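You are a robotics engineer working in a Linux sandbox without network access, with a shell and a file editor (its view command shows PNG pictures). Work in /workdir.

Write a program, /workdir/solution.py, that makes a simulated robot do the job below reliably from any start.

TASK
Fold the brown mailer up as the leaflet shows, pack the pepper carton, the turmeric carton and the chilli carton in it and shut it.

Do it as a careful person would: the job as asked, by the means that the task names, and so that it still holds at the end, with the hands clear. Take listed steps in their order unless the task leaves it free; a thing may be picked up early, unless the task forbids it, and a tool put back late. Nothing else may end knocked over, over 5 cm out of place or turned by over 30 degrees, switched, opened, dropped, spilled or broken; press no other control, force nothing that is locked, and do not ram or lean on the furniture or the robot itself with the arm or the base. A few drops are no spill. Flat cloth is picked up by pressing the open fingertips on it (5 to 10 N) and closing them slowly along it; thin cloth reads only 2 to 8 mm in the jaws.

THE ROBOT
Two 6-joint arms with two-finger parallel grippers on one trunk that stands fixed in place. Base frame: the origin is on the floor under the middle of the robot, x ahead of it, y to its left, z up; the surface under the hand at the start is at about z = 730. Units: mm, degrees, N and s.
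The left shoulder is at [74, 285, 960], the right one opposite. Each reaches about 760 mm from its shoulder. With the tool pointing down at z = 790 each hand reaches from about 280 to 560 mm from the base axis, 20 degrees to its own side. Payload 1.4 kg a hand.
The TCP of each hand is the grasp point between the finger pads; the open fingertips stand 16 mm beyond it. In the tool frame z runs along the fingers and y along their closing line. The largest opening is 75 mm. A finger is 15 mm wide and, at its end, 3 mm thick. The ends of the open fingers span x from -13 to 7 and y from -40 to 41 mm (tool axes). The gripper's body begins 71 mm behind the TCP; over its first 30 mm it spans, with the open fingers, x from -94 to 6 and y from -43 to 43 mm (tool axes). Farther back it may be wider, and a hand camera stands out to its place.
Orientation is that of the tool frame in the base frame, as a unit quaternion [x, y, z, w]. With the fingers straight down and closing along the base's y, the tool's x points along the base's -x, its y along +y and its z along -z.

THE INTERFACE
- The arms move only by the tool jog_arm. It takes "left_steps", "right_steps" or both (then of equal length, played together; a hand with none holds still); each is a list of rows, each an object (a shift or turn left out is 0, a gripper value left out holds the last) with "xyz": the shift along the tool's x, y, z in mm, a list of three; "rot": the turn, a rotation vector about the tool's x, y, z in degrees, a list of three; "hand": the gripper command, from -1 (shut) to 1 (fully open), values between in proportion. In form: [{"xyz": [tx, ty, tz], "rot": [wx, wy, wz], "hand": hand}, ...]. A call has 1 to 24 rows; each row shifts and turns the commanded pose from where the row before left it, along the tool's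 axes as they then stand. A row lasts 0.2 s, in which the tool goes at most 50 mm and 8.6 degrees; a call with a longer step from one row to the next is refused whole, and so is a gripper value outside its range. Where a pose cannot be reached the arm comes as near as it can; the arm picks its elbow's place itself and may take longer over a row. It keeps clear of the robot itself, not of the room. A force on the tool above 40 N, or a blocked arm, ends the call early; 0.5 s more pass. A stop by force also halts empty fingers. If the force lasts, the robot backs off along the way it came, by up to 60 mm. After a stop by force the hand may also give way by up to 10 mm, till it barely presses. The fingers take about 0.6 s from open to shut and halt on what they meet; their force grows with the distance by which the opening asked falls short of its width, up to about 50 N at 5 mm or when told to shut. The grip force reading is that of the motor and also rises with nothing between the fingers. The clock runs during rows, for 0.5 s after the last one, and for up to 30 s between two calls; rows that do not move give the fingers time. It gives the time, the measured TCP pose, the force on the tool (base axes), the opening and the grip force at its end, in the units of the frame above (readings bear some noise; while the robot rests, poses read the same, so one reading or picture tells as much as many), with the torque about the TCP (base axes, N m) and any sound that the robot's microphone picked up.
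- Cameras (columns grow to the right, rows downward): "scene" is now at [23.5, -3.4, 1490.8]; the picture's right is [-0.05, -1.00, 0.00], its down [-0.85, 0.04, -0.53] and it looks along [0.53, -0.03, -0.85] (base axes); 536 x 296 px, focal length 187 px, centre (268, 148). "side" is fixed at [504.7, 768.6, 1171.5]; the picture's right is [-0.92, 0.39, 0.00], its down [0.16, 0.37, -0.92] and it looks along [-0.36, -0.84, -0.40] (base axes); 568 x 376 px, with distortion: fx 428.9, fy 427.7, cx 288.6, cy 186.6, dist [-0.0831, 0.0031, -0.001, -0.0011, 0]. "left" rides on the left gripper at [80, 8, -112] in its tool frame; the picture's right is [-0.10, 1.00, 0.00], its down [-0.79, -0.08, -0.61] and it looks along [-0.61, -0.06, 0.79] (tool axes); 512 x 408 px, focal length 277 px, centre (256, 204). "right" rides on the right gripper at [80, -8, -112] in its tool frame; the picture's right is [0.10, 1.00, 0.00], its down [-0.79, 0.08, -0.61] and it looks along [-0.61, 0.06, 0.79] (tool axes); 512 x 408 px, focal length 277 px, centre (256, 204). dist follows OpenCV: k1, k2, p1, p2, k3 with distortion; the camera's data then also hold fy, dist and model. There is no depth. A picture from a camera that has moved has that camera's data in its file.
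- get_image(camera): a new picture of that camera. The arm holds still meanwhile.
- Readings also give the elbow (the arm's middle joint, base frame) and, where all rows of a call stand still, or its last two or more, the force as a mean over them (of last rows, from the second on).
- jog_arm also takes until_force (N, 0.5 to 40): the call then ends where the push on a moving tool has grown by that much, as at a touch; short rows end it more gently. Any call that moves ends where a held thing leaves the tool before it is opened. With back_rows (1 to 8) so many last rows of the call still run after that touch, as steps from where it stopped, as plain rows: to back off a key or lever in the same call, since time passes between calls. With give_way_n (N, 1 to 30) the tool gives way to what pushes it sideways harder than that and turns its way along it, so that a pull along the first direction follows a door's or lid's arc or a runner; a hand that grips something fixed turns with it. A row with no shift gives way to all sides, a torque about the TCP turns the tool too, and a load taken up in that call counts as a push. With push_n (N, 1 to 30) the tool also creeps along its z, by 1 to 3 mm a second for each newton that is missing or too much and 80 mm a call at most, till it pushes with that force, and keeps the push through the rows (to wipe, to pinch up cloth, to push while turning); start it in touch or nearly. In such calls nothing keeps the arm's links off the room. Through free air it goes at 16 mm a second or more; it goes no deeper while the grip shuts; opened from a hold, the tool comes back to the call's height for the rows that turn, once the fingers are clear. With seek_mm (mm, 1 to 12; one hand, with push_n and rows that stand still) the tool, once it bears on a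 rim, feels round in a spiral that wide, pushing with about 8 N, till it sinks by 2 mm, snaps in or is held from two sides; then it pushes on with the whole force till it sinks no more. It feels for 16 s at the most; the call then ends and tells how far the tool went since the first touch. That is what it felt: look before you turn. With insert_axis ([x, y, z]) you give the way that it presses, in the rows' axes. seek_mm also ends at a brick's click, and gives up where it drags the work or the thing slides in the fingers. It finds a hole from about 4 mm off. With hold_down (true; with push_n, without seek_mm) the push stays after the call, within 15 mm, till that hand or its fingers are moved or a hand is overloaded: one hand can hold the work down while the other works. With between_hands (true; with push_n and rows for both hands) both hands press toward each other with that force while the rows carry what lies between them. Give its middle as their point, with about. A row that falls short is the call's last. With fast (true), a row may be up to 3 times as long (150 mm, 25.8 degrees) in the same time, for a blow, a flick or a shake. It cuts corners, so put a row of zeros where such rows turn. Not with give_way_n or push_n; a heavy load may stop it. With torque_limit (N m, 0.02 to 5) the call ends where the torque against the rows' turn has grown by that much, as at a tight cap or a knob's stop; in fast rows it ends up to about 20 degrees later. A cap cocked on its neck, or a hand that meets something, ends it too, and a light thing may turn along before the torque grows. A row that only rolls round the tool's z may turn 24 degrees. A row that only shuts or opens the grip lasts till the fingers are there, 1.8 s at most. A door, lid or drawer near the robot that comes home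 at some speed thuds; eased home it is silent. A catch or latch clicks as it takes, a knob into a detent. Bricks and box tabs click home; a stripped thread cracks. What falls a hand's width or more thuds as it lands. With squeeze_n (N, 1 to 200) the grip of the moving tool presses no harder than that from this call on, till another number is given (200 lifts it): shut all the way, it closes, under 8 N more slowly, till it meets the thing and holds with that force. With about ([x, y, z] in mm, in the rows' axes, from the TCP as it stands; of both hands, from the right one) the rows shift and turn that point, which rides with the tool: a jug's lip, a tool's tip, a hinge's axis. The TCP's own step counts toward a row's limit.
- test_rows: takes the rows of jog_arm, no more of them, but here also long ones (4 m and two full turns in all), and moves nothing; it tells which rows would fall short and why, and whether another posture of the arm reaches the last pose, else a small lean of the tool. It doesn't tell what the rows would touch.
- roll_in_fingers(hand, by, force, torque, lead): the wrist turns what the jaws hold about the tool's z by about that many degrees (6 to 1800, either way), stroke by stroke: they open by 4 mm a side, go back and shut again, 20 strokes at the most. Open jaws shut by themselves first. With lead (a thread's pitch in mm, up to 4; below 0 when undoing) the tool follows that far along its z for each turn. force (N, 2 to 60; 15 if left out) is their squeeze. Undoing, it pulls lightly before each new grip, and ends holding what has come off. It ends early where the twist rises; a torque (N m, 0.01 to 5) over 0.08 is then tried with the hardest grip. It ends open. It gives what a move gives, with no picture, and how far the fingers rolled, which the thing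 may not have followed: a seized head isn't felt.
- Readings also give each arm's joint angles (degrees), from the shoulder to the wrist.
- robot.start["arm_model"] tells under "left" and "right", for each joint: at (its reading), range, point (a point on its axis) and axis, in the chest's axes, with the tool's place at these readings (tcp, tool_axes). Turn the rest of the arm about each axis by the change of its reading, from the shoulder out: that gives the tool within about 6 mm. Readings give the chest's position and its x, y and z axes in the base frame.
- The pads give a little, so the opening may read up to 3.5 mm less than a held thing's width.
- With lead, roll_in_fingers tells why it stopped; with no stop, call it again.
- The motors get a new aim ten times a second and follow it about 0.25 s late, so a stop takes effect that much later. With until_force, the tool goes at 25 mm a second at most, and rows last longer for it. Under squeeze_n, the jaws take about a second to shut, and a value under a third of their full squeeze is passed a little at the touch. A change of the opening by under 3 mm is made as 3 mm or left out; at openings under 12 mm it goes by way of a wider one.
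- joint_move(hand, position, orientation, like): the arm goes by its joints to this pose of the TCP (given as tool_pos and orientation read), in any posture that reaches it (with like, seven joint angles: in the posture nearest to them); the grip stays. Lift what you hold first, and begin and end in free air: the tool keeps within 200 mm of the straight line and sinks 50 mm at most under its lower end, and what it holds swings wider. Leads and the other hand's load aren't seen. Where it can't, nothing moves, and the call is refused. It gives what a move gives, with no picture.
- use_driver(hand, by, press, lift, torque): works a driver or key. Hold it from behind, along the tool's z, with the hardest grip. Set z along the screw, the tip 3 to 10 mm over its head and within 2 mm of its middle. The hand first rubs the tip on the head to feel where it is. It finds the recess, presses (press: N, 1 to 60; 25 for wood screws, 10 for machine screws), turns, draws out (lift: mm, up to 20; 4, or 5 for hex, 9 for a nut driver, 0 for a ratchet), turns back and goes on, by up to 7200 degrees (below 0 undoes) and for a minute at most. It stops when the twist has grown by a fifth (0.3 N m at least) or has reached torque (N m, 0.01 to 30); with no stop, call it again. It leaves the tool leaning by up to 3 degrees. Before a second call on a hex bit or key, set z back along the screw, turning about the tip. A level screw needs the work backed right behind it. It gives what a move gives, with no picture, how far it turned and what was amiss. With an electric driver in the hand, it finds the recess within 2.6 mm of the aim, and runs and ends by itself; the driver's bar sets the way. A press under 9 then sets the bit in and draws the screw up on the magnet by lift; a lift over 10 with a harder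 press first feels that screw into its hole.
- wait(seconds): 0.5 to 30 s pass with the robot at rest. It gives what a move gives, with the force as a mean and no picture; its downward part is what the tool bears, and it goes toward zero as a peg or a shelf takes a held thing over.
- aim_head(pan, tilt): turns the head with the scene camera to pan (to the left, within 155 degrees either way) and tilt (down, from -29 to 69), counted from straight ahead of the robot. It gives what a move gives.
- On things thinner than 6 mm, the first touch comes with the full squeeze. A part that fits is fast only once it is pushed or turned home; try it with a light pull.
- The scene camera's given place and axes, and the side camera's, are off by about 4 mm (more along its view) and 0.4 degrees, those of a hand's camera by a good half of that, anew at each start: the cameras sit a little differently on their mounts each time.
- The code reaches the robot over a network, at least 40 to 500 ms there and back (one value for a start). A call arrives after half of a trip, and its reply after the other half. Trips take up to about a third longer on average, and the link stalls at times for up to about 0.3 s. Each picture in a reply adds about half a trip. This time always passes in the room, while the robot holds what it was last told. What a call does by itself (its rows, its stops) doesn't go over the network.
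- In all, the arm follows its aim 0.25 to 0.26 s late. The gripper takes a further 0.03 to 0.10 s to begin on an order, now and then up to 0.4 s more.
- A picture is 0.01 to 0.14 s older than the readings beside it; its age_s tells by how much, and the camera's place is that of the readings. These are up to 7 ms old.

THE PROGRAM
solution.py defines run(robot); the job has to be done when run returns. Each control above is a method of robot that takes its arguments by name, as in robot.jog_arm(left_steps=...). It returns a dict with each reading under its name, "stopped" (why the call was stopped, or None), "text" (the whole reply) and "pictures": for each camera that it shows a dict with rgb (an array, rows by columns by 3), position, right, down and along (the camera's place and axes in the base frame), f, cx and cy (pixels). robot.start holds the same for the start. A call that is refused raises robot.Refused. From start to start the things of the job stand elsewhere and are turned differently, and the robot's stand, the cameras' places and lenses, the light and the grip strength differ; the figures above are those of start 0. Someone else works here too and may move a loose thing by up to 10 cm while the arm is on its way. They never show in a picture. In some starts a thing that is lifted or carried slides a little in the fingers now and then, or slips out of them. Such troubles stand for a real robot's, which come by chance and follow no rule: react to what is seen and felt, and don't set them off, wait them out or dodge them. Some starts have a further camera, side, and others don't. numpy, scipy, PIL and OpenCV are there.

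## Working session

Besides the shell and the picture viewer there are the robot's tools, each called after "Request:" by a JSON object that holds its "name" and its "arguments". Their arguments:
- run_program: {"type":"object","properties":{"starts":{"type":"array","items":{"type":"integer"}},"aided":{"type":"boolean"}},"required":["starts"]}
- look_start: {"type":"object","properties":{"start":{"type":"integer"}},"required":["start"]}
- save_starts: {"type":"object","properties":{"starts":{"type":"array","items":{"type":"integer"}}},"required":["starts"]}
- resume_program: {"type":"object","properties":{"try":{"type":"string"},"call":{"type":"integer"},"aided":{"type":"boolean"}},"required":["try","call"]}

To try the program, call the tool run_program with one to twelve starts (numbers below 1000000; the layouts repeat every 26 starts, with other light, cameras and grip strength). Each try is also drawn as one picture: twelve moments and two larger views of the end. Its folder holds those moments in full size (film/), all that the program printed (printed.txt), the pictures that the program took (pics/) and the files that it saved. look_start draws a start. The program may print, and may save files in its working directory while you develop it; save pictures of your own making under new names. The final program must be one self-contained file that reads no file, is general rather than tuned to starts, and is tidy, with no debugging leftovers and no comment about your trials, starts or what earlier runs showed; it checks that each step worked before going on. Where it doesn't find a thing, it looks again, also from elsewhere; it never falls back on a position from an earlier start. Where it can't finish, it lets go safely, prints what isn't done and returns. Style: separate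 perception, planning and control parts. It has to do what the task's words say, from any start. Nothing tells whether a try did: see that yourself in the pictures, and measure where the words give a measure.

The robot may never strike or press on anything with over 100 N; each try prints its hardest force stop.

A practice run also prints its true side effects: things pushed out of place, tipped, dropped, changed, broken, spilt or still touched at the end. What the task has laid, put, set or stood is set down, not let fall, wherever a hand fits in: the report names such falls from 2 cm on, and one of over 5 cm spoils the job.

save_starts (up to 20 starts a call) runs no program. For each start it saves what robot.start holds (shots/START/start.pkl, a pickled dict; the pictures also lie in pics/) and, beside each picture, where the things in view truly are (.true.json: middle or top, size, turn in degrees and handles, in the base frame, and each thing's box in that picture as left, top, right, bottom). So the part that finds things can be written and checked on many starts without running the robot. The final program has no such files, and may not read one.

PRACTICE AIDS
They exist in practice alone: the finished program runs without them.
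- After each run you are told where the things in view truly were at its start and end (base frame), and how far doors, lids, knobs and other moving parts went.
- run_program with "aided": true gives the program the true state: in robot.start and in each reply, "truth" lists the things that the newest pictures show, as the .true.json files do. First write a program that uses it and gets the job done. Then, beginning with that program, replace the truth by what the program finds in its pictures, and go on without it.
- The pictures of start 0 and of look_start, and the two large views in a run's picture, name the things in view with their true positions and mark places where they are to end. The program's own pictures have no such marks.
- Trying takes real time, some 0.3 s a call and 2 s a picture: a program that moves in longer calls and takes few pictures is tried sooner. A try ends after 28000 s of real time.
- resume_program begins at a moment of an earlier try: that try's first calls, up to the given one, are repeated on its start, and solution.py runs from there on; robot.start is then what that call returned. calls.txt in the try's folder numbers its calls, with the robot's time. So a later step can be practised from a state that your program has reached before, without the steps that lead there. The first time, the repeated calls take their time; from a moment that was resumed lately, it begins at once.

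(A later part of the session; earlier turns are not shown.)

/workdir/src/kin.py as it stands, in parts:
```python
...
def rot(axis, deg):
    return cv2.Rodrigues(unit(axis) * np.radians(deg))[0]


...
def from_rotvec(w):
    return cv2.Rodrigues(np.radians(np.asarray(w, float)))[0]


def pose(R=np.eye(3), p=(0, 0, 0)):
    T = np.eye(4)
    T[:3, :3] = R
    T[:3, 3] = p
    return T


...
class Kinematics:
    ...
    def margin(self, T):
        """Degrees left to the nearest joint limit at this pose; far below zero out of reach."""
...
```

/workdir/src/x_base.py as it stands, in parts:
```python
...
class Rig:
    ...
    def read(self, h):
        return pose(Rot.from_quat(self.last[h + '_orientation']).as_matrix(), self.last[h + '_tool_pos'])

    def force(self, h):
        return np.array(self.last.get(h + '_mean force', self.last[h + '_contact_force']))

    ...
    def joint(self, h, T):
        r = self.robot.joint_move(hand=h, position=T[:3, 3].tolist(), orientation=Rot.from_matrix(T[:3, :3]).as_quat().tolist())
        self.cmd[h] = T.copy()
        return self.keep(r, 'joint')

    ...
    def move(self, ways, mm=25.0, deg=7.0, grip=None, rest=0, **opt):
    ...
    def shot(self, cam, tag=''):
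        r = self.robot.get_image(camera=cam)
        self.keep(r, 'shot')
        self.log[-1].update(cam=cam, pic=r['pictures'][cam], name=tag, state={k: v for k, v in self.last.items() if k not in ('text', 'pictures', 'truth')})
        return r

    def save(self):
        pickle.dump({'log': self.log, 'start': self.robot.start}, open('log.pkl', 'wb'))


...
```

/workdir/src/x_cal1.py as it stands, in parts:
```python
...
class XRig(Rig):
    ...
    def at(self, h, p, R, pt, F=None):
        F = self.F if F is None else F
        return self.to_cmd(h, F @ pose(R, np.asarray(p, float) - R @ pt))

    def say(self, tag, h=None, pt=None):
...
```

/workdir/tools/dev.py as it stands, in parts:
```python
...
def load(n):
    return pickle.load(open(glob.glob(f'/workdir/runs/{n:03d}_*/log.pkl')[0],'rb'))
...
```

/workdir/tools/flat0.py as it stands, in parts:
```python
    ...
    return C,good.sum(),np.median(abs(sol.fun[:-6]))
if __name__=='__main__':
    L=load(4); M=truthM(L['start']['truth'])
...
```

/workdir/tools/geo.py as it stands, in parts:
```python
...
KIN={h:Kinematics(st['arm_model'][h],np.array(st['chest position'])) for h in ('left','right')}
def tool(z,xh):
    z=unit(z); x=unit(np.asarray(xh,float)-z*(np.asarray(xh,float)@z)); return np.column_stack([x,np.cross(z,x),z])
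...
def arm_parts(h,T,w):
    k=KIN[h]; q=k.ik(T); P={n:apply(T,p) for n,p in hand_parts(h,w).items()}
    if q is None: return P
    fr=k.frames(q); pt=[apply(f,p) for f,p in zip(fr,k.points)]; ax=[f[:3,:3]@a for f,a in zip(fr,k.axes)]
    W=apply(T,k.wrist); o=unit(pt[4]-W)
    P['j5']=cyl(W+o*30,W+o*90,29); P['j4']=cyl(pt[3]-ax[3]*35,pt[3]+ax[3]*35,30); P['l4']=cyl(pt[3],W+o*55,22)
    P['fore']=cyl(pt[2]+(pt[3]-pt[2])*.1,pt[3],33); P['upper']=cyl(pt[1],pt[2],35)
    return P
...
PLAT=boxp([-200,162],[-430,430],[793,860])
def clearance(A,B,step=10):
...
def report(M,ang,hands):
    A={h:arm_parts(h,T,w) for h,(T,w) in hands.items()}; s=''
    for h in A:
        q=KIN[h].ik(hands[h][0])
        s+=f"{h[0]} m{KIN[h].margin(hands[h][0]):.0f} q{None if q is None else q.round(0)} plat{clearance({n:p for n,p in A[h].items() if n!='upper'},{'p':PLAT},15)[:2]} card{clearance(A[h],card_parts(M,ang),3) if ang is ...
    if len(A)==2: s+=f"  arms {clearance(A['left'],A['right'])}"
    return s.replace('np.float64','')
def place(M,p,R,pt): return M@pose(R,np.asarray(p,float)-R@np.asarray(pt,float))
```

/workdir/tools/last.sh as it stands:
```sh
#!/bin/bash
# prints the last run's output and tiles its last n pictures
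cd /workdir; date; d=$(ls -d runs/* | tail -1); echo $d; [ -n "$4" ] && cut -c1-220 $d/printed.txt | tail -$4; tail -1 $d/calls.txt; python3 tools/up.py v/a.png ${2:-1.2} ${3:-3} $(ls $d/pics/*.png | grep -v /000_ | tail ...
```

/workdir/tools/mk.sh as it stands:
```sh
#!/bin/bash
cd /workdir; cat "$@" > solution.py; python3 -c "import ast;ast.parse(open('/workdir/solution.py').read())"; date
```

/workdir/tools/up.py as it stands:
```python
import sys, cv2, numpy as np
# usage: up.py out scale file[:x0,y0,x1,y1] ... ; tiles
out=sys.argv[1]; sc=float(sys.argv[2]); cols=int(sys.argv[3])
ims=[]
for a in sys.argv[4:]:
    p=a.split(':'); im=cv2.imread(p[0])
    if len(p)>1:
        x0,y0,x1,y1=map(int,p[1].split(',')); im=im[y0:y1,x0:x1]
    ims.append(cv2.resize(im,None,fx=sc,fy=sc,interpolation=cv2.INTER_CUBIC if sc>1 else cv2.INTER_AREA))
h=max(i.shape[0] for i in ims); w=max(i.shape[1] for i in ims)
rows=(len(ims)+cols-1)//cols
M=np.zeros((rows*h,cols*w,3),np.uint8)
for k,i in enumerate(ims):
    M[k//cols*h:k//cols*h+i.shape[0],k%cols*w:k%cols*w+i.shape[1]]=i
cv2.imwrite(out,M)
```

```bash
cd /workdir && cat > tools/mock.py <<'E'
# kinematic mock: plays a program's calls and reports the closest approach of the arms
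from geo import *
import copy
class Mock:
    class Refused(Exception): pass
    def __init__(s,n=1,every=3):
        s.start=pickle.load(open(f'/workdir/shots/{n}/start.pkl','rb'))
        if 'truth' not in s.start: s.start['truth']=load(7)['start']['truth']
        s.T={h:pose(Rot.from_quat(s.start[h+'_orientation']).as_matrix(),s.start[h+'_tool_pos']) for h in KIN}
        s.w={h:75 for h in KIN}; s.t=0; s.every=every; s.n=0; s.truth=copy.deepcopy(load(7)['start']['truth'])
    def check(s):
        A={h:arm_parts(h,s.T[h],s.w[h]) for h in KIN}
        c=clearance(A['left'],A['right'],14)
        out=[]
        if c[0]<15: out.append(('arms',c))
        for h in KIN:
            m=KIN[h].margin(s.T[h])
            if m<3: out.append((h,'margin',round(m)))
            p=clearance({n:p for n,p in A[h].items() if n!='upper'},{'p':PLAT},20)
            if p[0]<15: out.append((h,'plat',p))
            z=min((q[:,2].min(),n) for n,q in A[h].items() if n[0]!='f' or n=='fore')
            if z[0]<755: out.append((h,'low',z))
        if out: print('   !!',s.n,str(out).replace('np.float64',''))
    def reply(s):
        s.n+=1
        r=dict(time=s.t,stopped=None,text='',truth=s.truth)
        for h in KIN:
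            r[h+'_tool_pos']=s.T[h][:3,3].tolist(); r[h+'_orientation']=Rot.from_matrix(s.T[h][:3,:3]).as_quat().tolist()
            r[h+'_contact_force']=[0,0,4.]; r[h+'_gripper_width']=s.w[h]; r[h+'_grasp_force']=0
        return r
    def jog_arm(s,left_steps=None,right_steps=None,**k):
        S={h:v for h,v in (('left',left_steps),('right',right_steps)) if v}
        for i in range(len(next(iter(S.values())))):
            for h,v in S.items():
                s.T[h]=s.T[h]@pose(from_rotvec(v[i].get('rot',[0,0,0])),v[i].get('xyz',[0,0,0]))
                if 'hand' in v[i]: s.w[h]=(v[i]['hand']+1)*37.5
            s.t+=.2
            if i%s.every==s.every-1 and i%6==5: s.check()
        s.check(); s.t+=.9
        return s.reply()
    def joint_move(s,hand,position,orientation,**k):
        s.T[hand]=pose(Rot.from_quat(orientation).as_matrix(),position); s.t+=3; s.check(); return s.reply()
    def wait(s,seconds): s.t+=seconds; return s.reply()
    def aim_head(s,**k): return s.reply()
    def get_image(s,camera): return dict(stopped=None,truth=s.truth,pictures={camera:None})
if __name__=='__main__':
    import os; os.chdir('/tmp')
    G={}; exec(open('/workdir/solution.py').read(),G); m=Mock(); G['MOCK']=True; G['run'](m); print('time',m.t)
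E
cat > src/e3.py <<'E'

def run(robot):
    g = XRig(robot)
    g.F = g.M.copy()
    mock = 'MOCK' in globals()
    RL = tool(rot(X, -20) @ rot(Y, -25) @ -Z, -X); pl = np.array([7, 0, 16.])
    H = lambda z: g.at('left', [-5, 36, z], RL, pl)
    g.joint('left', H(70))
    g.move({'left': [H(z) for z in (8, 2, -6)]}, mm=12, grip={'left': -1}, rest=2); g.say('L', 'left', pl)
    fw = lambda: 50 if mock else g.things['brown mailer front wall']['now']
    RR = lambda t: tool(rot(X, t) @ -Z, -X)
    s = -np.sign(RR(0)[1, 1]); pr = np.array([0, s * 37.5, 16.])
    U = 30
    A = lambda v, z, t=6: g.at('right', [U, v, z], RR(t), pr)
    g.joint('right', A(-104, 60)); g.shot('side')
    g.move({'right': [A(-104, 14), A(-104, 4)]}, rest=1)
    for z in [0, -1, -2, -3, -4, -5, -6, -7]:
        g.move({'right': A(-104, z)}, rest=2)
        if g.force('right')[2] > 3.5: break
    g.say(f'R{z}', 'right', pr)
    z += 1
    g.move({'right': A(-84, z + 1.4)}, mm=3, rest=1); g.say('in', 'right', pr)
    g.move({'right': A(-84, z + 14)}, mm=2, rest=1); g.say('up', 'right', pr)
    g.move({'right': A(-76, 25, 20)}, mm=3, rest=1); g.say('up', 'right', pr)
    g.move({'right': A(-66, 33, 35)}, mm=3, rest=1); g.say('up', 'right', pr)
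    g.shot('side')
    g.move({'right': A(-80, 24, 35)}, mm=4, rest=1); g.say('back', 'right', pr)
    g.move({'right': [A(-60, 36, 40), A(-44, 38, 45)]}, mm=4, rest=1); g.say('90', 'right', pr)
    g.shot('side')
    g.move({'right': [A(-60, 36, 40), A(-76, 25, 40), A(-84, 14, 40), A(-110, 10, 40)]}, mm=6, rest=1); g.say('rel', 'right', pr)
    g.wait(3); g.say('w3')
    if fw() < 15:
        g.save(); return
    p0 = np.array([0, 0, 16.])
    B = lambda v, z, t=40: g.at('right', [U, v, z], RR(t), p0)
    g.move({'right': B(-125, 10)}, grip={'right': -1}, rest=3)
    arc = lambda a, r=38: B(-46 - r * np.cos(np.radians(a)), r * np.sin(np.radians(a)) + 1)
    for a in (90, 115, 140, 165):
        a0 = max(10, fw() - 15)
        g.move({'right': [arc(b) for b in np.arange(a0, a + 1, 5)]}, rest=2); g.say(f'arc{a}', 'right', p0)
        if a == 165: g.shot('side')
        g.move({'right': [arc(b) for b in np.arange(a, a0, -10)]}, rest=1); g.say(f' back', 'right', p0)
        g.wait(2); g.say(' w2')
    g.wait(10); g.say('w12')
    g.shot('side')
    g.save()
E
tools/mk.sh src/kin.py src/x_base.py src/x_cal1.py src/e3.py && cd tools && time python3 mock.py | cut -c1-150
```

```text
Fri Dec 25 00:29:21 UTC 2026
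6 L M[401.0, 5.0, 741.0] -45.0 t0 {} tip[-5. 36. -6.] F[0. 0. 4.]
12 R0 M[401.0, 5.0, 741.0] -45.0 t0 {} tip[  29.9 -104.1    0.1] F[0. 0. 4.]
   !! 5 [('arms', ((11.3), 'body', 'f13'))]
   !! 5 [('arms', ((10.3), 'body', 'f13'))]
15 in M[401.0, 5.0, 741.0] -45.0 t0 {} tip[ 29.9 -84.    2.5] F[0. 0. 4.]
   !! 6 [('arms', ((8.4), 'body', 'f13'))]
   !! 6 [('arms', ((8.2), 'body', 'f13'))]
17 up M[401.0, 5.0, 741.0] -45.0 t0 {} tip[ 29.9 -84.   15.1] F[0. 0. 4.]
20 up M[401.0, 5.0, 741.0] -45.0 t0 {} tip[ 29.9 -76.1  25.1] F[0. 0. 4.]
22 up M[401.0, 5.0, 741.0] -45.0 t0 {} tip[ 29.9 -66.1  33.1] F[0. 0. 4.]
24 back M[401.0, 5.0, 741.0] -45.0 t0 {} tip[ 29.9 -80.1  24.1] F[0. 0. 4.]
   !! 10 [('arms', ((7.2), 'body', 'f10'))]
27 90 M[401.0, 5.0, 741.0] -45.0 t0 {} tip[ 29.9 -44.1  38.1] F[0. 0. 4.]
31 rel M[401.0, 5.0, 741.0] -45.0 t0 {} tip[  29.9 -110.1   10.1] F[0. 0. 4.]
34 w3 M[401.0, 5.0, 741.0] -45.0 t0 {}
LIMIT right [ 23.  28. 155. -39.  75.  73.]
   !! 13 [('right', 'margin', 0)]
   !! 13 [('right', 'margin', 0)]
40 arc90 M[401.0, 5.0, 741.0] -45.0 t0 {} tip[ 29.9 -46.1  39.1] F[0. 0. 4.]
43  back M[401.0, 5.0, 741.0] -45.0 t0 {} tip[ 29.9 -75.2  25.6] F[0. 0. 4.]
45  w2 M[401.0, 5.0, 741.0] -45.0 t0 {}
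49 arc115 M[401.0, 5.0, 741.0] -45.0 t0 {} tip[ 29.9 -30.   35.6] F[0. 0. 4.]
52  back M[401.0, 5.0, 741.0] -45.0 t0 {} tip[ 29.9 -73.   28. ] F[0. 0. 4.]
54  w2 M[401.0, 5.0, 741.0] -45.0 t0 {}
60 arc140 M[401.0, 5.0, 741.0] -45.0 t0 {} tip[ 29.9 -17.   25.6] F[0. 0. 4.]
63  back M[401.0, 5.0, 741.0] -45.0 t0 {} tip[ 29.9 -75.2  25.6] F[0. 0. 4.]
65  w2 M[401.0, 5.0, 741.0] -45.0 t0 {}
73 arc165 M[401.0, 5.0, 741.0] -45.0 t0 {} tip[29.9 -9.4 11. ] F[0. 0. 4.]
76  back M[401.0, 5.0, 741.0] -45.0 t0 {} tip[ 29.9 -73.   28. ] F[0. 0. 4.]
78  w2 M[401.0, 5.0, 741.0] -45.0 t0 {}
88 w12 M[401.0, 5.0, 741.0] -45.0 t0 {}
time 88.40000000000033
real	0m3.942s
user	0m3.701s
sys	0m0.323s
```

```bash
cd /workdir && sed -i 's/rot(X, -20) @ rot(Y, -25)/rot(X, -27) @ rot(Y, -25)/; s/\[-5, 36, z\]/[5, 38, z]/; s/B = lambda v, z, t=40/B = lambda v, z, t=32/' src/e3.py && tools/mk.sh src/kin.py src/x_base.py src/x_cal1.py src/e3.py && cd tools && python3 mock.py | grep -E '!!|LIMIT'
```

```text
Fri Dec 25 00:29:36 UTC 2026
   !! 6 [('arms', ((13.7), 'body', 'f12'))]
   !! 6 [('arms', ((14.3), 'body', 'f12'))]
   !! 10 [('arms', ((14.8), 'body', 'f10'))]
```

Request:
{"name": "run_program", "arguments": {"starts": [1], "aided": true}}

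```text
start 1: the program ran to its end; ended at 40 s after 21 calls; force stops 0; side effects: parcel is still touched; picture: runs/008_start1/film.png
truly, at the start (base frame, mm): brown mailer middle [401.0, 5.0, 741.0], turned -45.0 degrees; pepper carton middle [256.0, 248.0, 748.0], turned -132.0 degrees; brown mailer inside top [404.0, 8.0, 742.0], turned -45.0 degrees; turmeric carton middle [552.0, -187.0, 748.0], turned -11.0 degrees; chilli carton middle [677.0, -146.0, 748.0], turned -64.0 degrees; brown mailer front wall middle [350.0, -46.0, 741.0], turned to 0.0 degrees (shut 90.0, open 0.0); brown mailer right front ear middle [424.0, -117.0, 741.0], turned to -0.0 degrees (shut 90.0, open 0.0); brown mailer left inner wall middle [282.0, 124.0, 741.0], turned to -0.0 degrees (shut 90.0, open 0.0); brown mailer left wall top middle [302.0, 104.0, 741.0], turned to -0.0 degrees (shut 90.0, open 0.0); brown mailer left outer wall middle [322.0, 84.0, 741.0], turned to 0.0 degrees (shut 90.0, open 0.0); brown mailer left back ear middle [378.0, 128.0, 741.0], turned to 0.0 degrees (shut 90.0, open 0.0); brown mailer left front ear middle [278.0, 28.0, 741.0], turned to -0.0 degrees (shut 90.0, open 0.0); brown mailer left lid wing middle [434.0, 175.0, 741.0], turned to 0.0 degrees (shut 90.0, open 0.0); brown mailer right outer wall middle [480.0, -74.0, 741.0], turned to 0.0 degrees (shut 90.0, open 0.0); brown mailer right wall top middle [500.0, -94.0, 741.0], turned to -0.0 degrees (shut 90.0, open 0.0); brown mailer back wall middle [452.0, 56.0, 741.0], turned to -0.0 degrees (shut 90.0, open 0.0)
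truly, at the end (base frame, mm): brown mailer middle [401.0, 4.0, 741.0], turned -45.0 degrees; pepper carton middle [256.0, 248.0, 748.0], turned -132.0 degrees; brown mailer inside top [404.0, 7.0, 742.0], turned -45.0 degrees; turmeric carton middle [552.0, -187.0, 748.0], turned -11.0 degrees; chilli carton middle [677.0, -146.0, 748.0], turned -64.0 degrees; brown mailer back wall middle [452.0, 55.0, 741.0], turned to 0.0 degrees (shut 90.0, open 0.0); sample parcel work board middle [449.0, 53.0, 735.0], turned -45.0 degrees; brown mailer front wall middle [351.0, -47.0, 741.0], turned to 0.4 degrees (shut 90.0, open 0.0); brown mailer right front ear middle [425.0, -118.0, 741.0], turned to -0.0 degrees (shut 90.0, open 0.0); brown mailer lid middle [502.0, 105.0, 741.0], turned to -0.0 degrees (shut 90.0, open 0.0); brown mailer right back ear middle [524.0, -19.0, 741.0], turned to 0.0 degrees (shut 90.0, open 0.0); brown mailer left back ear middle [378.0, 126.0, 741.0], turned to 0.0 degrees (shut 90.0, open 0.0); brown mailer right outer wall middle [481.0, -75.0, 741.0], turned to 0.0 degrees (shut 90.0, open 0.0); brown mailer left outer wall middle [322.0, 83.0, 741.0], turned to 0.0 degrees (shut 90.0, open 0.0); brown mailer right lid wing middle [571.0, 38.0, 741.0], turned to 0.0 degrees (shut 90.0, open 0.0); brown mailer left front ear middle [279.0, 27.0, 741.0], turned to -0.0 degrees (shut 90.0, open 0.0)
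truly, parts that move: brown mailer front wall turns from 90 (shut) to 0 (open) degrees: 0 at the start, 0 to 4.9 on the way, 0.4 at the end; brown mailer right front ear turns from 90 (shut) to 0 (open) degrees: -0 at the start, -0 to -0 on the way, -0 at the end; brown mailer left inner wall turns from 90 (shut) to 0 (open) degrees: -0 at the start, -0 to -0 on the way, -0 at the end; brown mailer left wall top turns from 90 (shut) to 0 (open) degrees: -0 at the start, -0 to -0 on the way, -0 at the end; brown mailer left outer wall turns from 90 (shut) to 0 (open) degrees: 0 at the start, 0 to 0.1 on the way, 0 at the end; brown mailer left back ear turns from 90 (shut) to 0 (open) degrees: 0 at the start, 0 to 0 on the way, 0 at the end; brown mailer left front ear turns from 90 (shut) to 0 (open) degrees: -0 at the start, -0 to -0 on the way, -0 at the end; brown mailer left lid wing turns from 90 (shut) to 0 (open) degrees: 0 at the start, 0 to 0 on the way, -0 at the end
4 L M[401.0, 5.0, 741.0] -45.0 t0 {} tip[ 5.5 36.5 -0.8] F[-3.   0.9  7.4]
16 R-5 M[401.0, 5.0, 741.0] -45.0 t0 {} tip[  29.4 -104.3   -2.5] F[ 0.4 -3.   3.7]
18 in M[401.0, 5.0, 741.0] -45.0 t0 {'fw': 0.3} tip[ 29.1 -99.7  -2.1] F[-0.9 -5.9  0.3]
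21 up M[401.0, 5.0, 742.0] -45.0 t2 {'fw': 4.9, 'bw': 1.8} tip[ 29.4 -99.2   7.2] F[ 0.8 -1.3 -2.5]
24 up M[401.0, 4.0, 741.0] -45.0 t0 {'fw': 0.4} tip[ 30.3 -77.5  23.5] F[ 0.4  3.7 -0.9]
26 up M[401.0, 4.0, 741.0] -45.0 t0 {'fw': 0.4} tip[ 30.6 -67.9  31.5] F[-0.6  2.4 -1.8]
28 back M[401.0, 4.0, 741.0] -45.0 t0 {'fw': 0.4} tip[ 30.7 -81.4  23.2] F[-0.1  2.8 -0.8]
31 90 M[401.0, 4.0, 741.0] -45.0 t0 {'fw': 0.4} tip[ 31.2 -44.5  38.6] F[ 0.1 -0.2  1.2]
36 rel M[401.0, 4.0, 741.0] -45.0 t0 {'fw': 0.4} tip[  29.8 -111.3    9.9] F[-0.4  2.1 -2.5]
40 w3 M[401.0, 4.0, 741.0] -45.0 t0 {'fw': 0.4}
```

```bash
cd /workdir && tools/last.sh 3 1.3 2 0; cut -c1-200 runs/007_start1/printed.txt | head -70; cut -c1-200 runs/006_start1/printed.txt | head -50
```

```text
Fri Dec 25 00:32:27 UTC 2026
runs/008_start1
21 39.7 s wait
4 L M[401.0, 5.0, 741.0] -45.0 t0 {} tip[-60.5   0.1  -0.8] F[-6.1  0.1 15.9]
16 tilt6 R-5 M[401.0, 5.0, 741.0] -45.0 t0 {} tip[  60.9 -104.5   -2.1] F[-0.9 -2.8  3.5]
18  Rv M[401.0, 5.0, 741.0] -45.0 t0 {} tip[  59.9 -102.1   -2.5] F[-0.8 -4.1  2.5]
20  Rv M[401.0, 5.0, 741.0] -45.0 t0 {'fw': 0.4} tip[ 60.3 -99.8  -1.9] F[-0.9 -5.5  0.8]
21  Rz1.5 M[402.0, 5.0, 741.0] -45.0 t0 {'fw': 1.1} tip[ 60.4 -99.8  -0.9] F[-0.3 -4.6 -0. ]
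23  Rz3 M[402.0, 5.0, 741.0] -45.0 t0 {'fw': 1.5} tip[ 60.6 -99.6  -0.5] F[-0.5 -4.3 -0.3]
24  Rz5 M[402.0, 5.0, 741.0] -45.0 t0 {'fw': 2.3} tip[ 60.8 -99.    0.7] F[ 0.3 -2.2 -1.9]
26  Rz8 M[402.0, 5.0, 741.0] -45.0 t0 {'fw': 1.0} tip[ 62.2 -93.5   3.4] F[ 0.5 -0.3 -1.9]
28  Rz12 M[402.0, 5.0, 741.0] -45.0 t0 {'fw': 1.0} tip[ 63.2 -90.5   7.4] F[ 0.9  1.9 -2. ]
38 tilt12 R-4 M[402.0, 4.0, 741.0] -45.0 t0 {'fw': 1.0} tip[  62.2 -104.5   -1.9] F[-0.4 -1.9  4.9]
40  Rv M[402.0, 4.0, 741.0] -45.0 t0 {'fw': 0.5} tip[ 62.3 -99.5  -1.3] F[-0.9 -4.   1.9]
42  Rv M[402.0, 4.0, 741.0] -45.0 t0 {'fw': 0.7} tip[ 61.6 -99.3  -1.4] F[-0.  -5.3  1.4]
44  Rz1.5 M[402.0, 4.0, 741.0] -45.0 t0 {'fw': 1.0} tip[ 61.7 -99.1  -0.8] F[ 0.6 -4.3 -0.5]
45  Rz3 M[403.0, 4.0, 741.0] -45.0 t0 {'fw': 1.5} tip[ 61.7 -98.9  -0.2] F[ 1.1 -2.7 -1.3]
47  Rz5 M[403.0, 4.0, 741.0] -45.0 t0 {'fw': 2.0} tip[ 61.8 -98.5   0.4] F[ 0.9 -2.  -2. ]
48  Rz8 M[403.0, 4.0, 741.0] -45.0 t0 {'fw': 1.1} tip[ 63.1 -92.4   5.6] F[ 0.8  1.3 -1.8]
51  Rz12 M[403.0, 4.0, 741.0] -45.0 t0 {'fw': 1.1} tip[ 62.4 -90.7   8.8] F[ 0.9  1.5 -1.5]
60 tilt6 R-4 M[403.0, 4.0, 741.0] -45.0 t0 {'fw': 1.1} tip[  60.3 -104.3   -2.5] F[ 0.1 -1.2  3.9]
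63  Rv M[403.0, 4.0, 741.0] -45.0 t0 {'fw': 0.9} tip[ 60.9 -99.3  -1.6] F[-0.3 -4.9  1. ]
65  Rv M[403.0, 4.0, 741.0] -45.0 t0 {'fw': 1.6} tip[ 61.3 -98.2  -1.3] F[-0.5 -7.2  1. ]
67  Rz1.5 M[404.0, 4.0, 741.0] -45.0 t0 {'fw': 1.5} tip[ 61.3 -98.   -1.1] F[ 0.9 -4.5 -0.3]
68  Rz3 M[404.0, 4.0, 741.0] -45.0 t0 {'fw': 1.6} tip[ 61.6 -97.6  -0.6] F[ 0.4 -3.3 -1.3]
70  Rz5 M[404.0, 4.0, 741.0] -45.0 t0 {'fw': 2.4} tip[ 61.7 -97.2   0.2] F[ 0.9 -3.  -2.1]
72  Rz8 M[404.0, 4.0, 741.0] -45.0 t0 {'fw': 5.8} tip[ 61.8 -97.    3.4] F[ 0.8 -2.8 -2.8]
74  Rz12 M[404.0, 4.0, 741.0] -44.0 t0 {'fw': 11.1} tip[ 62.3 -96.2   8. ] F[ 1.3  1.2 -2.5]
77 released M[404.0, 4.0, 741.0] -44.0 t0 {} tip[  62.6 -109.8    8.5] F[ 0.4  3.3 -1.5]
84 tilt25 R-2 M[404.0, 4.0, 741.0] -44.0 t0 {} tip[  62.3 -104.2   -0.5] F[-0.7 -1.   3.5]
87  Rv M[405.0, 4.0, 741.0] -44.0 t0 {} tip[ 62.4 -95.7   1.8] F[-0.4 -2.9  1.3]
89  Rv M[405.0, 4.0, 741.0] -44.0 t0 {} tip[ 62.6 -87.3   3.5] F[-0.4 -2.6  1.2]
90  Rz1.5 M[405.0, 4.0, 741.0] -44.0 t0 {} tip[ 61.8 -87.7   3.6] F[ 0.2 -0.5 -0.5]
92  Rz3 M[405.0, 4.0, 741.0] -44.0 t0 {} tip[ 61.5 -88.2   4.9] F[ 0.6  0.8 -2.5]
94  Rz5 M[405.0, 4.0, 741.0] -44.0 t0 {} tip[ 61.4 -88.1   6.1] F[ 1.   0.9 -1.9]
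96  Rz8 M[405.0, 4.0, 741.0] -44.0 t0 {} tip[ 61.2 -88.6   9.9] F[ 0.6 -0.  -2.4]
98  Rz12 M[405.0, 4.0, 741.0] -44.0 t0 {} tip[ 61.2 -88.7  13.3] F[ 0.4  0.4 -2. ]
ok [(6, 14)]
104 drag M[403.0, -1.0, 741.0] -44.0 t0 {} tip[-54.2  -7.8   1.6] F[0.3 3.1 6.3]
106 drag M[395.0, -10.0, 741.0] -43.0 t0 {} tip[-52.5 -25.6   1.7] F[-1.8  1.5  3.5]
108 drag M[388.0, -15.0, 741.0] -42.0 t0 {} tip[-52.9 -36.7   1.6] F[0.1 1.9 4.2]
110 drag M[388.0, -16.0, 741.0] -42.0 t0 {} tip[-53.1 -35.9   0.1] F[-3.   1.2 10. ]
112 under M[388.0, -15.0, 741.0] -42.0 t0 {} tip[ 60.7 -95.3  -6.7] F[-0.7 -2.8  1. ]
115 arc20 M[389.0, -14.0, 741.0] -40.0 t0 {'low': 0.3, 'lbe': 0.3} tip[ 61.2 -92.6  10. ] F[ 1.  -1.3 -4.3]
118 back M[389.0, -13.0, 741.0] -40.0 t0 {'low': 0.3, 'lbe': 0.3} tip[ 61.  -88.8   0.7] F[  1.7 -10.9  20.6]
121 arc45 M[389.0, -13.0, 741.0] -40.0 t0 {'low': 0.3, 'lbe': 0.3} tip[ 60.4 -77.2  28.4] F[ 0.3 -0.1 -2.3]
124 back M[389.0, -13.0, 741.0] -40.0 t0 {'low': 0.3, 'lbe': 0.3} tip[ 58.6 -87.9   0.5] F[ 1.  -5.9 15.8]
128 arc70 M[389.0, -13.0, 741.0] -40.0 t0 {'low': 0.3, 'lbe': 0.3} tip[ 61.  -61.1  40. ] F[-0.4 -2.1  0.8]
133 back M[389.0, -13.0, 741.0] -40.0 t0 {'low': 0.3, 'lbe': 0.3} tip[ 59.1 -89.    0.7] F[ 0.5 -7.  15.8]
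138 arc90 M[389.0, -13.0, 741.0] -40.0 t0 {'low': 0.3, 'lbe': 0.3} tip[ 60.3 -46.   43.1] F[-1.1 -2.8  1. ]
144 back M[389.0, -13.0, 741.0] -40.0 t0 {'low': 0.3, 'lbe': 0.3} tip[ 58.8 -88.1   0.8] F[ 0.5 -5.5 13.3]
150 arc110 M[389.0, -13.0, 741.0] -40.0 t0 {'low': 0.3, 'lbe': 0.3} tip[ 61.5 -33.   38.8] F[-0.1 -1.4  0.7]
158 back M[389.0, -13.0, 741.0] -40.0 t0 {'low': 0.3, 'lbe': 0.3} tip[ 58.4 -87.9   0.3] F[ 1.1 -9.8 19.1]
163 w5 M[389.0, -13.0, 741.0] -39.0 t0 {'low': 0.3, 'lbe': 0.3}
174 w15 M[389.0, -13.0, 741.0] -39.0 t0 {'low': 0.3, 'lbe': 0.3}
4 L M[401.0, 5.0, 741.0] -45.0 t0 {} tip[-60.3   0.6  -0.9] F[-4.3 -0.2 15.2]
6 R M[401.0, 5.0, 741.0] -45.0 t0 {} tip[  51.4 -105.7   12.2] F[0.1 0.1 1.3]
8 R5 M[401.0, 5.0, 741.0] -45.0 t0 {} tip[  51.6 -106.     7.3] F[-0.6  0.4  1.4]
10 R2 M[401.0, 5.0, 741.0] -45.0 t0 {} tip[  50.9 -106.8    3.3] F[-0.4  0.2  1.5]
11 R-1 M[401.0, 5.0, 741.0] -45.0 t0 {} tip[ 5.080e+01 -1.065e+02  1.000e-01] F[-0.9 -1.6  1.2]
13 R-4 M[401.0, 5.0, 741.0] -45.0 t0 {} tip[  50.8 -106.7   -1.4] F[ 0.4 -0.9  6. ]
15 Rv-101 M[401.0, 5.0, 741.0] -45.0 t0 {} tip[  49.4 -105.9   -1.9] F[ 0.2 -5.5  8.6]
17 Rv-97 M[401.0, 5.0, 741.0] -45.0 t0 {} tip[  49.1 -105.6   -2.1] F[ 2.4 -6.7 12.6]
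19 Rv-93 M[401.0, 5.0, 741.0] -45.0 t0 {} tip[  48.8 -105.2   -2.5] F[ 2.2 -8.3 15.5]
20 Rz2 M[401.0, 5.0, 741.0] -45.0 t0 {} tip[  48.7 -103.5   -1.9] F[ 2.1 -4.5  9.1]
22 Rz5 M[402.0, 5.0, 741.0] -45.0 t0 {} tip[  49.  -100.3   -1. ] F[-0.2 -2.7  1. ]
24 Rz9 M[402.0, 5.0, 741.0] -45.0 t0 {} tip[ 51.  -93.8   3.2] F[ 0.5  0.8 -1.2]
25 Rz14 M[402.0, 5.0, 741.0] -45.0 t0 {} tip[ 51.8 -91.9   8.7] F[ 0.5  1.2 -1.9]
```

View /workdir/v/a.png

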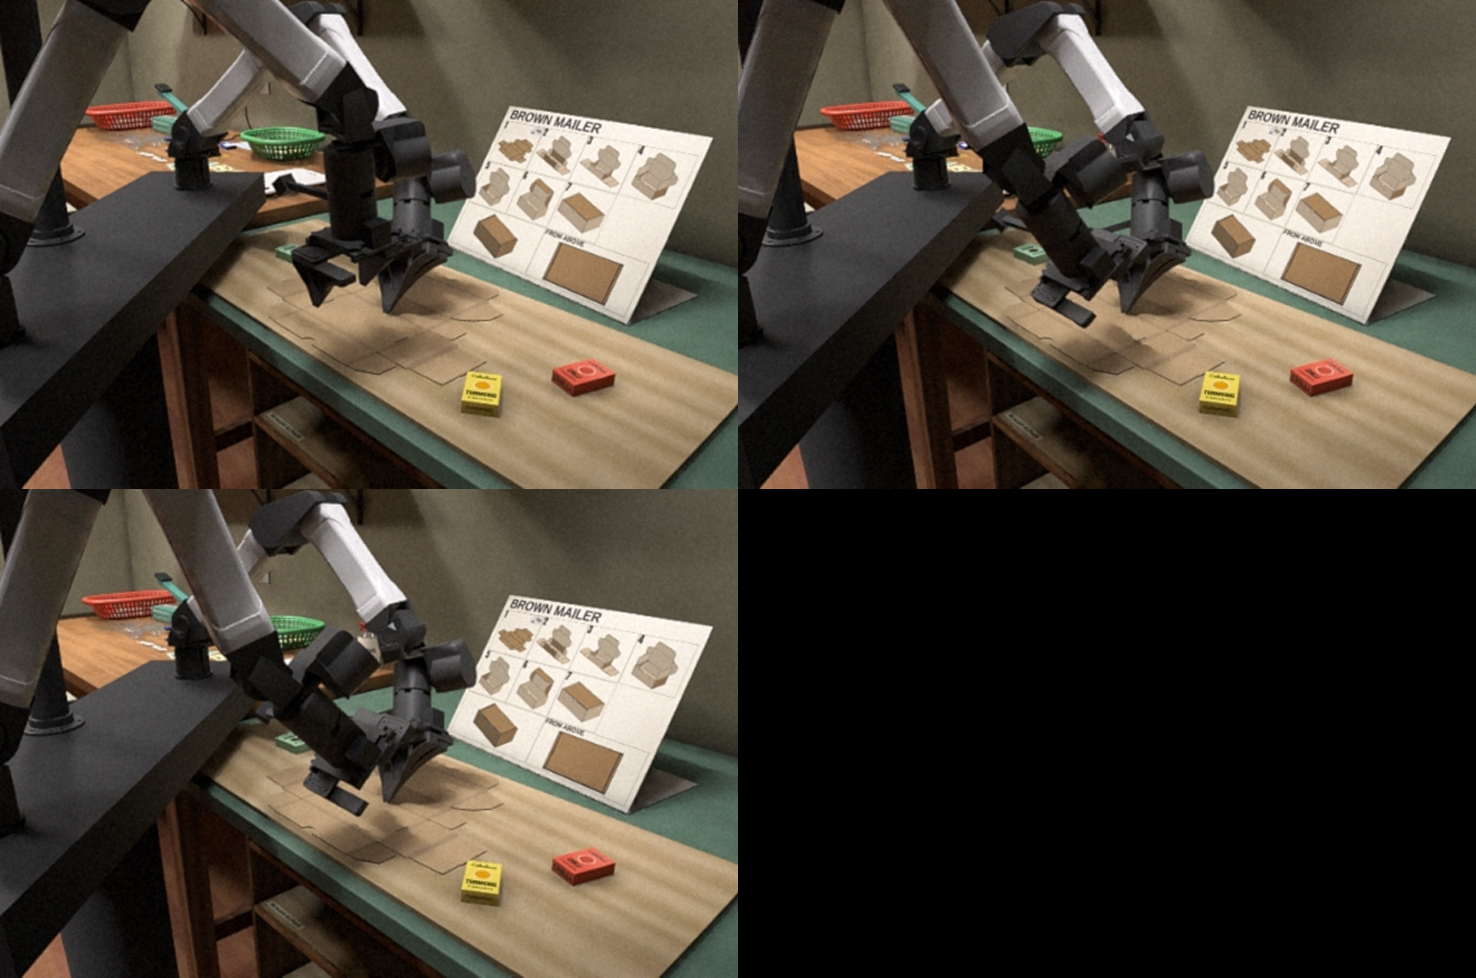

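```bash
cd /workdir && cat > src/e4.py <<'E'

def run(robot):
    g = XRig(robot)
    g.F = g.M.copy()
    mock = 'MOCK' in globals()
    p0 = np.array([0, 0, 16.])
    RD = tool(-Z, -Y)
    D = lambda v, z: g.at('left', [0, v, z], RD, p0)
    g.joint('left', D(0, 50))
    g.move({'left': [D(0, 8), D(0, 2)]}, mm=12, rest=1)
    g.move({'left': [D(0, 2)]}, rest=4, push_n=8); g.say('press', 'left', p0)
    g.move({'left': [D(-50, 2)]}, mm=6, rest=2, push_n=8); g.say('drag', 'left', p0)
    print(g.last['text'][:300])
    g.cmd['left'] = g.read('left')
    g.move({'left': [D(-45, 30)]}, rest=1); g.say('up', 'left', p0)
    g.F = g.M.copy()
    RL = tool(rot(X, -20) @ rot(Y, -25) @ -Z, -X); pl = np.array([7, 0, 16.])
    H = lambda z: g.at('left', [0, 18, z], RL, pl)
    g.move({'left': [H(30)]}, grip={'left': -1}, rest=2)
    g.move({'left': [H(z) for z in (8, 2, -8)]}, mm=12, rest=2); g.say('L', 'left', pl)
    fw = lambda: 50 if mock else g.things['brown mailer front wall']['now']
    RR = lambda t: tool(rot(X, t) @ -Z, -X)
    U = 30
    B = lambda v, z, t=35: g.at('right', [U, v, z], RR(t), p0)
    g.joint('right', B(-116, 50, 20))
    g.move({'right': [B(-116, 10, 25), B(-114, -7, 28)]}, grip={'right': -1}, mm=10, rest=2); g.say('down', 'right', p0)
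    g.move({'right': [B(-88, -7)]}, mm=5, rest=2); g.say('under', 'right', p0)
    g.shot('side')
    arc = lambda a, r=40: B(-46 - r * np.cos(np.radians(a)), r * np.sin(np.radians(a)))
    a0 = 0
    for a in (30, 60, 90, 115, 140, 165):
        g.move({'right': [arc(b) for b in np.arange(a0, a + 1, 5)]}, rest=2); g.say(f'arc{a}', 'right', p0)
        if a in (90, 165): g.shot('side')
        a0 = max(a - 70, 0)
        g.move({'right': [arc(b) for b in np.arange(a, a0 - 1, -10)]}, rest=1); g.say(f' back', 'right', p0)
        if fw() < a0 + 15 and a0 > 0:
            a0 = max(a0 - 40, 0)
            g.move({'right': [arc(b) for b in np.arange(a0 + 40, a0 - 1, -10)]}, rest=1); g.say(f' back', 'right', p0)
    g.wait(3); g.say('w3')
    g.wait(10); g.say('w13')
    g.shot('side')
    g.save()
E
tools/mk.sh src/kin.py src/x_base.py src/x_cal1.py src/e4.py && cd tools && python3 mock.py | grep -E '!!|LIMIT'
```

```text
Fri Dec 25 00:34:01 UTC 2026
   !! 20 [('arms', ((14.4), 'f-11', 'f10'))]
   !! 20 [('arms', ((14.4), 'f-11', 'f10'))]
   !! 23 [('arms', ((12.3), 'f-10', 'f-10'))]
   !! 23 [('arms', ((12.3), 'f-10', 'f-10'))]
   !! 24 [('arms', ((6.2), 'f-10', 'f-10'))]
   !! 24 [('arms', ((6.2), 'f-10', 'f-10'))]
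```

Request:
{"name": "run_program", "arguments": {"starts": [1], "aided": true}}

```text
start 1: the program ran to its end; ended at 91 s after 33 calls; force stops 0; side effects: parcel is still touched; picture: runs/009_start1/film.png
truly, at the start (base frame, mm): brown mailer middle [401.0, 5.0, 741.0], turned -45.0 degrees; pepper carton middle [256.0, 248.0, 748.0], turned -132.0 degrees; brown mailer inside top [404.0, 8.0, 742.0], turned -45.0 degrees; turmeric carton middle [552.0, -187.0, 748.0], turned -11.0 degrees; chilli carton middle [677.0, -146.0, 748.0], turned -64.0 degrees; brown mailer front wall middle [350.0, -46.0, 741.0], turned to 0.0 degrees (shut 90.0, open 0.0); brown mailer right front ear middle [424.0, -117.0, 741.0], turned to -0.0 degrees (shut 90.0, open 0.0); brown mailer left inner wall middle [282.0, 124.0, 741.0], turned to -0.0 degrees (shut 90.0, open 0.0); brown mailer left wall top middle [302.0, 104.0, 741.0], turned to -0.0 degrees (shut 90.0, open 0.0); brown mailer left outer wall middle [322.0, 84.0, 741.0], turned to 0.0 degrees (shut 90.0, open 0.0); brown mailer left back ear middle [378.0, 128.0, 741.0], turned to 0.0 degrees (shut 90.0, open 0.0); brown mailer left front ear middle [278.0, 28.0, 741.0], turned to -0.0 degrees (shut 90.0, open 0.0); brown mailer left lid wing middle [434.0, 175.0, 741.0], turned to 0.0 degrees (shut 90.0, open 0.0); brown mailer right outer wall middle [480.0, -74.0, 741.0], turned to 0.0 degrees (shut 90.0, open 0.0); brown mailer right wall top middle [500.0, -94.0, 741.0], turned to -0.0 degrees (shut 90.0, open 0.0); brown mailer back wall middle [452.0, 56.0, 741.0], turned to -0.0 degrees (shut 90.0, open 0.0)
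truly, at the end (base frame, mm): brown mailer middle [376.0, -24.0, 741.0], turned -45.0 degrees; pepper carton middle [256.0, 247.0, 748.0], turned -132.0 degrees; brown mailer inside top [379.0, -21.0, 742.0], turned -45.0 degrees; turmeric carton middle [552.0, -187.0, 748.0], turned -11.0 degrees; chilli carton middle [677.0, -146.0, 748.0], turned -64.0 degrees; brown mailer front wall middle [344.0, -56.0, 767.0], turned to 90.9 degrees (shut 90.0, open 0.0); brown mailer back wall middle [427.0, 28.0, 741.0], turned to 0.0 degrees (shut 90.0, open 0.0); brown mailer right front ear middle [405.0, -134.0, 765.0], turned to -38.4 degrees (shut 90.0, open 0.0); sample parcel work board middle [449.0, 53.0, 735.0], turned -45.0 degrees; brown mailer left outer wall middle [297.0, 55.0, 741.0], turned to 0.0 degrees (shut 90.0, open 0.0); brown mailer left back ear middle [352.0, 99.0, 741.0], turned to 0.0 degrees (shut 90.0, open 0.0); brown mailer right outer wall middle [455.0, -103.0, 741.0], turned to 0.0 degrees (shut 90.0, open 0.0); brown mailer left front ear middle [265.0, 5.0, 765.0], turned to -38.4 degrees (shut 90.0, open 0.0); brown mailer right back ear middle [498.0, -46.0, 741.0], turned to 0.1 degrees (shut 90.0, open 0.0); brown mailer lid middle [477.0, 78.0, 741.0], turned to -0.0 degrees (shut 90.0, open 0.0); brown mailer left wall top middle [276.0, 75.0, 741.0], turned to -0.0 degrees (shut 90.0, open 0.0)
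truly, parts that move: brown mailer front wall turns from 90 (shut) to 0 (open) degrees: 0 at the start, 0 to 164.2 on the way, 90.9 at the end; brown mailer right front ear turns from 90 (shut) to 0 (open) degrees: -0 at the start, -76.4 to -0 on the way, -38.4 at the end; brown mailer left inner wall turns from 90 (shut) to 0 (open) degrees: -0 at the start, -0 to -0 on the way, -0 at the end; brown mailer left wall top turns from 90 (shut) to 0 (open) degrees: -0 at the start, -0 to -0 on the way, -0 at the end; brown mailer left outer wall turns from 90 (shut) to 0 (open) degrees: 0 at the start, 0 to 0 on the way, 0 at the end; brown mailer left back ear turns from 90 (shut) to 0 (open) degrees: 0 at the start, 0 to 0 on the way, 0 at the end; brown mailer left front ear turns from 90 (shut) to 0 (open) degrees: -0 at the start, -76.4 to -0 on the way, -38.4 at the end; brown mailer left lid wing turns from 90 (shut) to 0 (open) degrees: 0 at the start, 0 to 0 on the way, 0 at the end
  0.1 -0.7] F[-2.8 -0.1  7.6]
8 drag M[376.0, -19.0, 741.0] -45.0 t0 {} tip[ -0.  -41.9   0.5] F[2.  4.1 8.9]
time: 8.2
left_tool_pos: [365.9, -34.9, 762.1]
left_orientation: [-0.402, 0.915, -0.02, 0.015]
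left_contact_force: [1.3, 3.6, 8.6]
left_mean force: [4.31, 1.49, 8.86]
left_moment: [0.24, 0.13, -0.13]
left_gripper_width: 75.0
left_grasp_force: 0.1
left_joint angles: [42.3, 50.0, 0.0, 84.0, 43.2, 90.7
10 up M[375.0, -20.0, 741.0] -45.0 t0 {} tip[  0.3 -50.4  25.6] F[ 0.4 -0.1 -0.9]
16 L M[375.0, -20.0, 741.0] -45.0 t0 {} tip[-0.7  7.6 -2. ] F[-7.9  4.4 19.9]
20 down M[375.0, -21.0, 741.0] -45.0 t0 {} tip[  30.5 -114.6   -6.6] F[-0.8  0.3  1.6]
22 under M[375.0, -21.0, 741.0] -45.0 t0 {} tip[ 28.9 -98.6 -11.9] F[  3.6 -13.4  16. ]
25 arc30 M[375.0, -21.0, 741.0] -45.0 t0 {'fw': 22.7} tip[ 29.4 -94.4   9.9] F[ 1.6 -4.4 -3.9]
27  back M[375.0, -21.0, 741.0] -45.0 t0 {'fw': 3.7} tip[ 29.4 -98.7  -8. ] F[ 0.1 -3.5  2.6]
31 arc60 M[375.0, -21.0, 741.0] -45.0 t0 {'fw': 35.1} tip[ 29.6 -88.6  19.7] F[ 3.7 -8.6  0.2]
33  back M[375.0, -21.0, 741.0] -45.0 t0 {'fw': 3.7} tip[ 29.4 -98.6  -8.1] F[ 1.6 -5.8  3.7]
38 arc90 M[375.0, -21.0, 741.0] -45.0 t0 {'fw': 77.7} tip[ 27.8 -57.9  31.9] F[-0.6 -5.7  1.5]
41  back M[376.0, -22.0, 741.0] -45.0 t0 {'fw': 40.0} tip[ 30.6 -84.   12.9] F[-0.5 -0.9  1.5]
46 arc115 M[376.0, -22.0, 741.0] -45.0 t0 {'fw': 114.6} tip[ 28.  -36.4  32. ] F[-0.1 -4.9  2.1]
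49  back M[376.0, -22.0, 741.0] -45.0 t0 {'fw': 59.0} tip[ 31.  -73.8  28.7] F[-0.1  0.6  1.5]
51  back M[376.0, -22.0, 741.0] -45.0 t0 {'fw': 59.0} tip[ 30.3 -85.8   3.6] F[-0.8 -0.2  1.6]
59 arc140 M[376.0, -22.0, 741.0] -45.0 t0 {'fw': 142.2, 'rfe': -8.6, 'lfe': -8.6} tip[ 27.9 -21.5  22.3] F[ 0.7 -7.1  5.8]
61  back M[376.0, -22.0, 741.0] -45.0 t0 {'fw': 76.9, 'rfe': -0.8, 'lfe': -0.8} tip[ 30.2 -60.8  34.9] F[ 0.2  2.2 -2. ]
63  back M[376.0, -22.0, 741.0] -45.0 t0 {'fw': 75.0, 'rfe': -0.8, 'lfe': -0.8} tip[ 30.6 -80.9  18.4] F[-0.8  0.8  2. ]
71 arc165 M[376.0, -23.0, 741.0] -45.0 t0 {'fw': 164.1, 'rfe': -75.2, 'lfe': -75.2} tip[ 27.9 -12.8  10.4] F[  4.  -13.7  17.6]
74  back M[376.0, -23.0, 741.0] -45.0 t0 {'fw': 104.5, 'rfe': -38.4, 'lfe': -38.4} tip[ 30.6 -43.2  35.9] F[ 0.6  1.9 -2.6]
76  back M[376.0, -23.0, 741.0] -45.0 t0 {'fw': 90.9, 'rfe': -38.4, 'lfe': -38.4} tip[ 30.4 -69.7  30. ] F[-0.4  1.2 -1.3]
80 w3 M[376.0, -23.0, 741.0] -45.0 t0 {'fw': 90.9, 'rfe': -38.4, 'lfe': -38.4}
91 w13 M[376.0, -23.0, 741.0] -45.0 t0 {'fw': 90.9, 'rfe': -38.4, 'lfe': -38.4}
```

```bash
cd /workdir && tools/last.sh 4 1.3 2 0
```

```text
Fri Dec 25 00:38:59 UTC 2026
runs/009_start1
33 91.0 s get_image
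```

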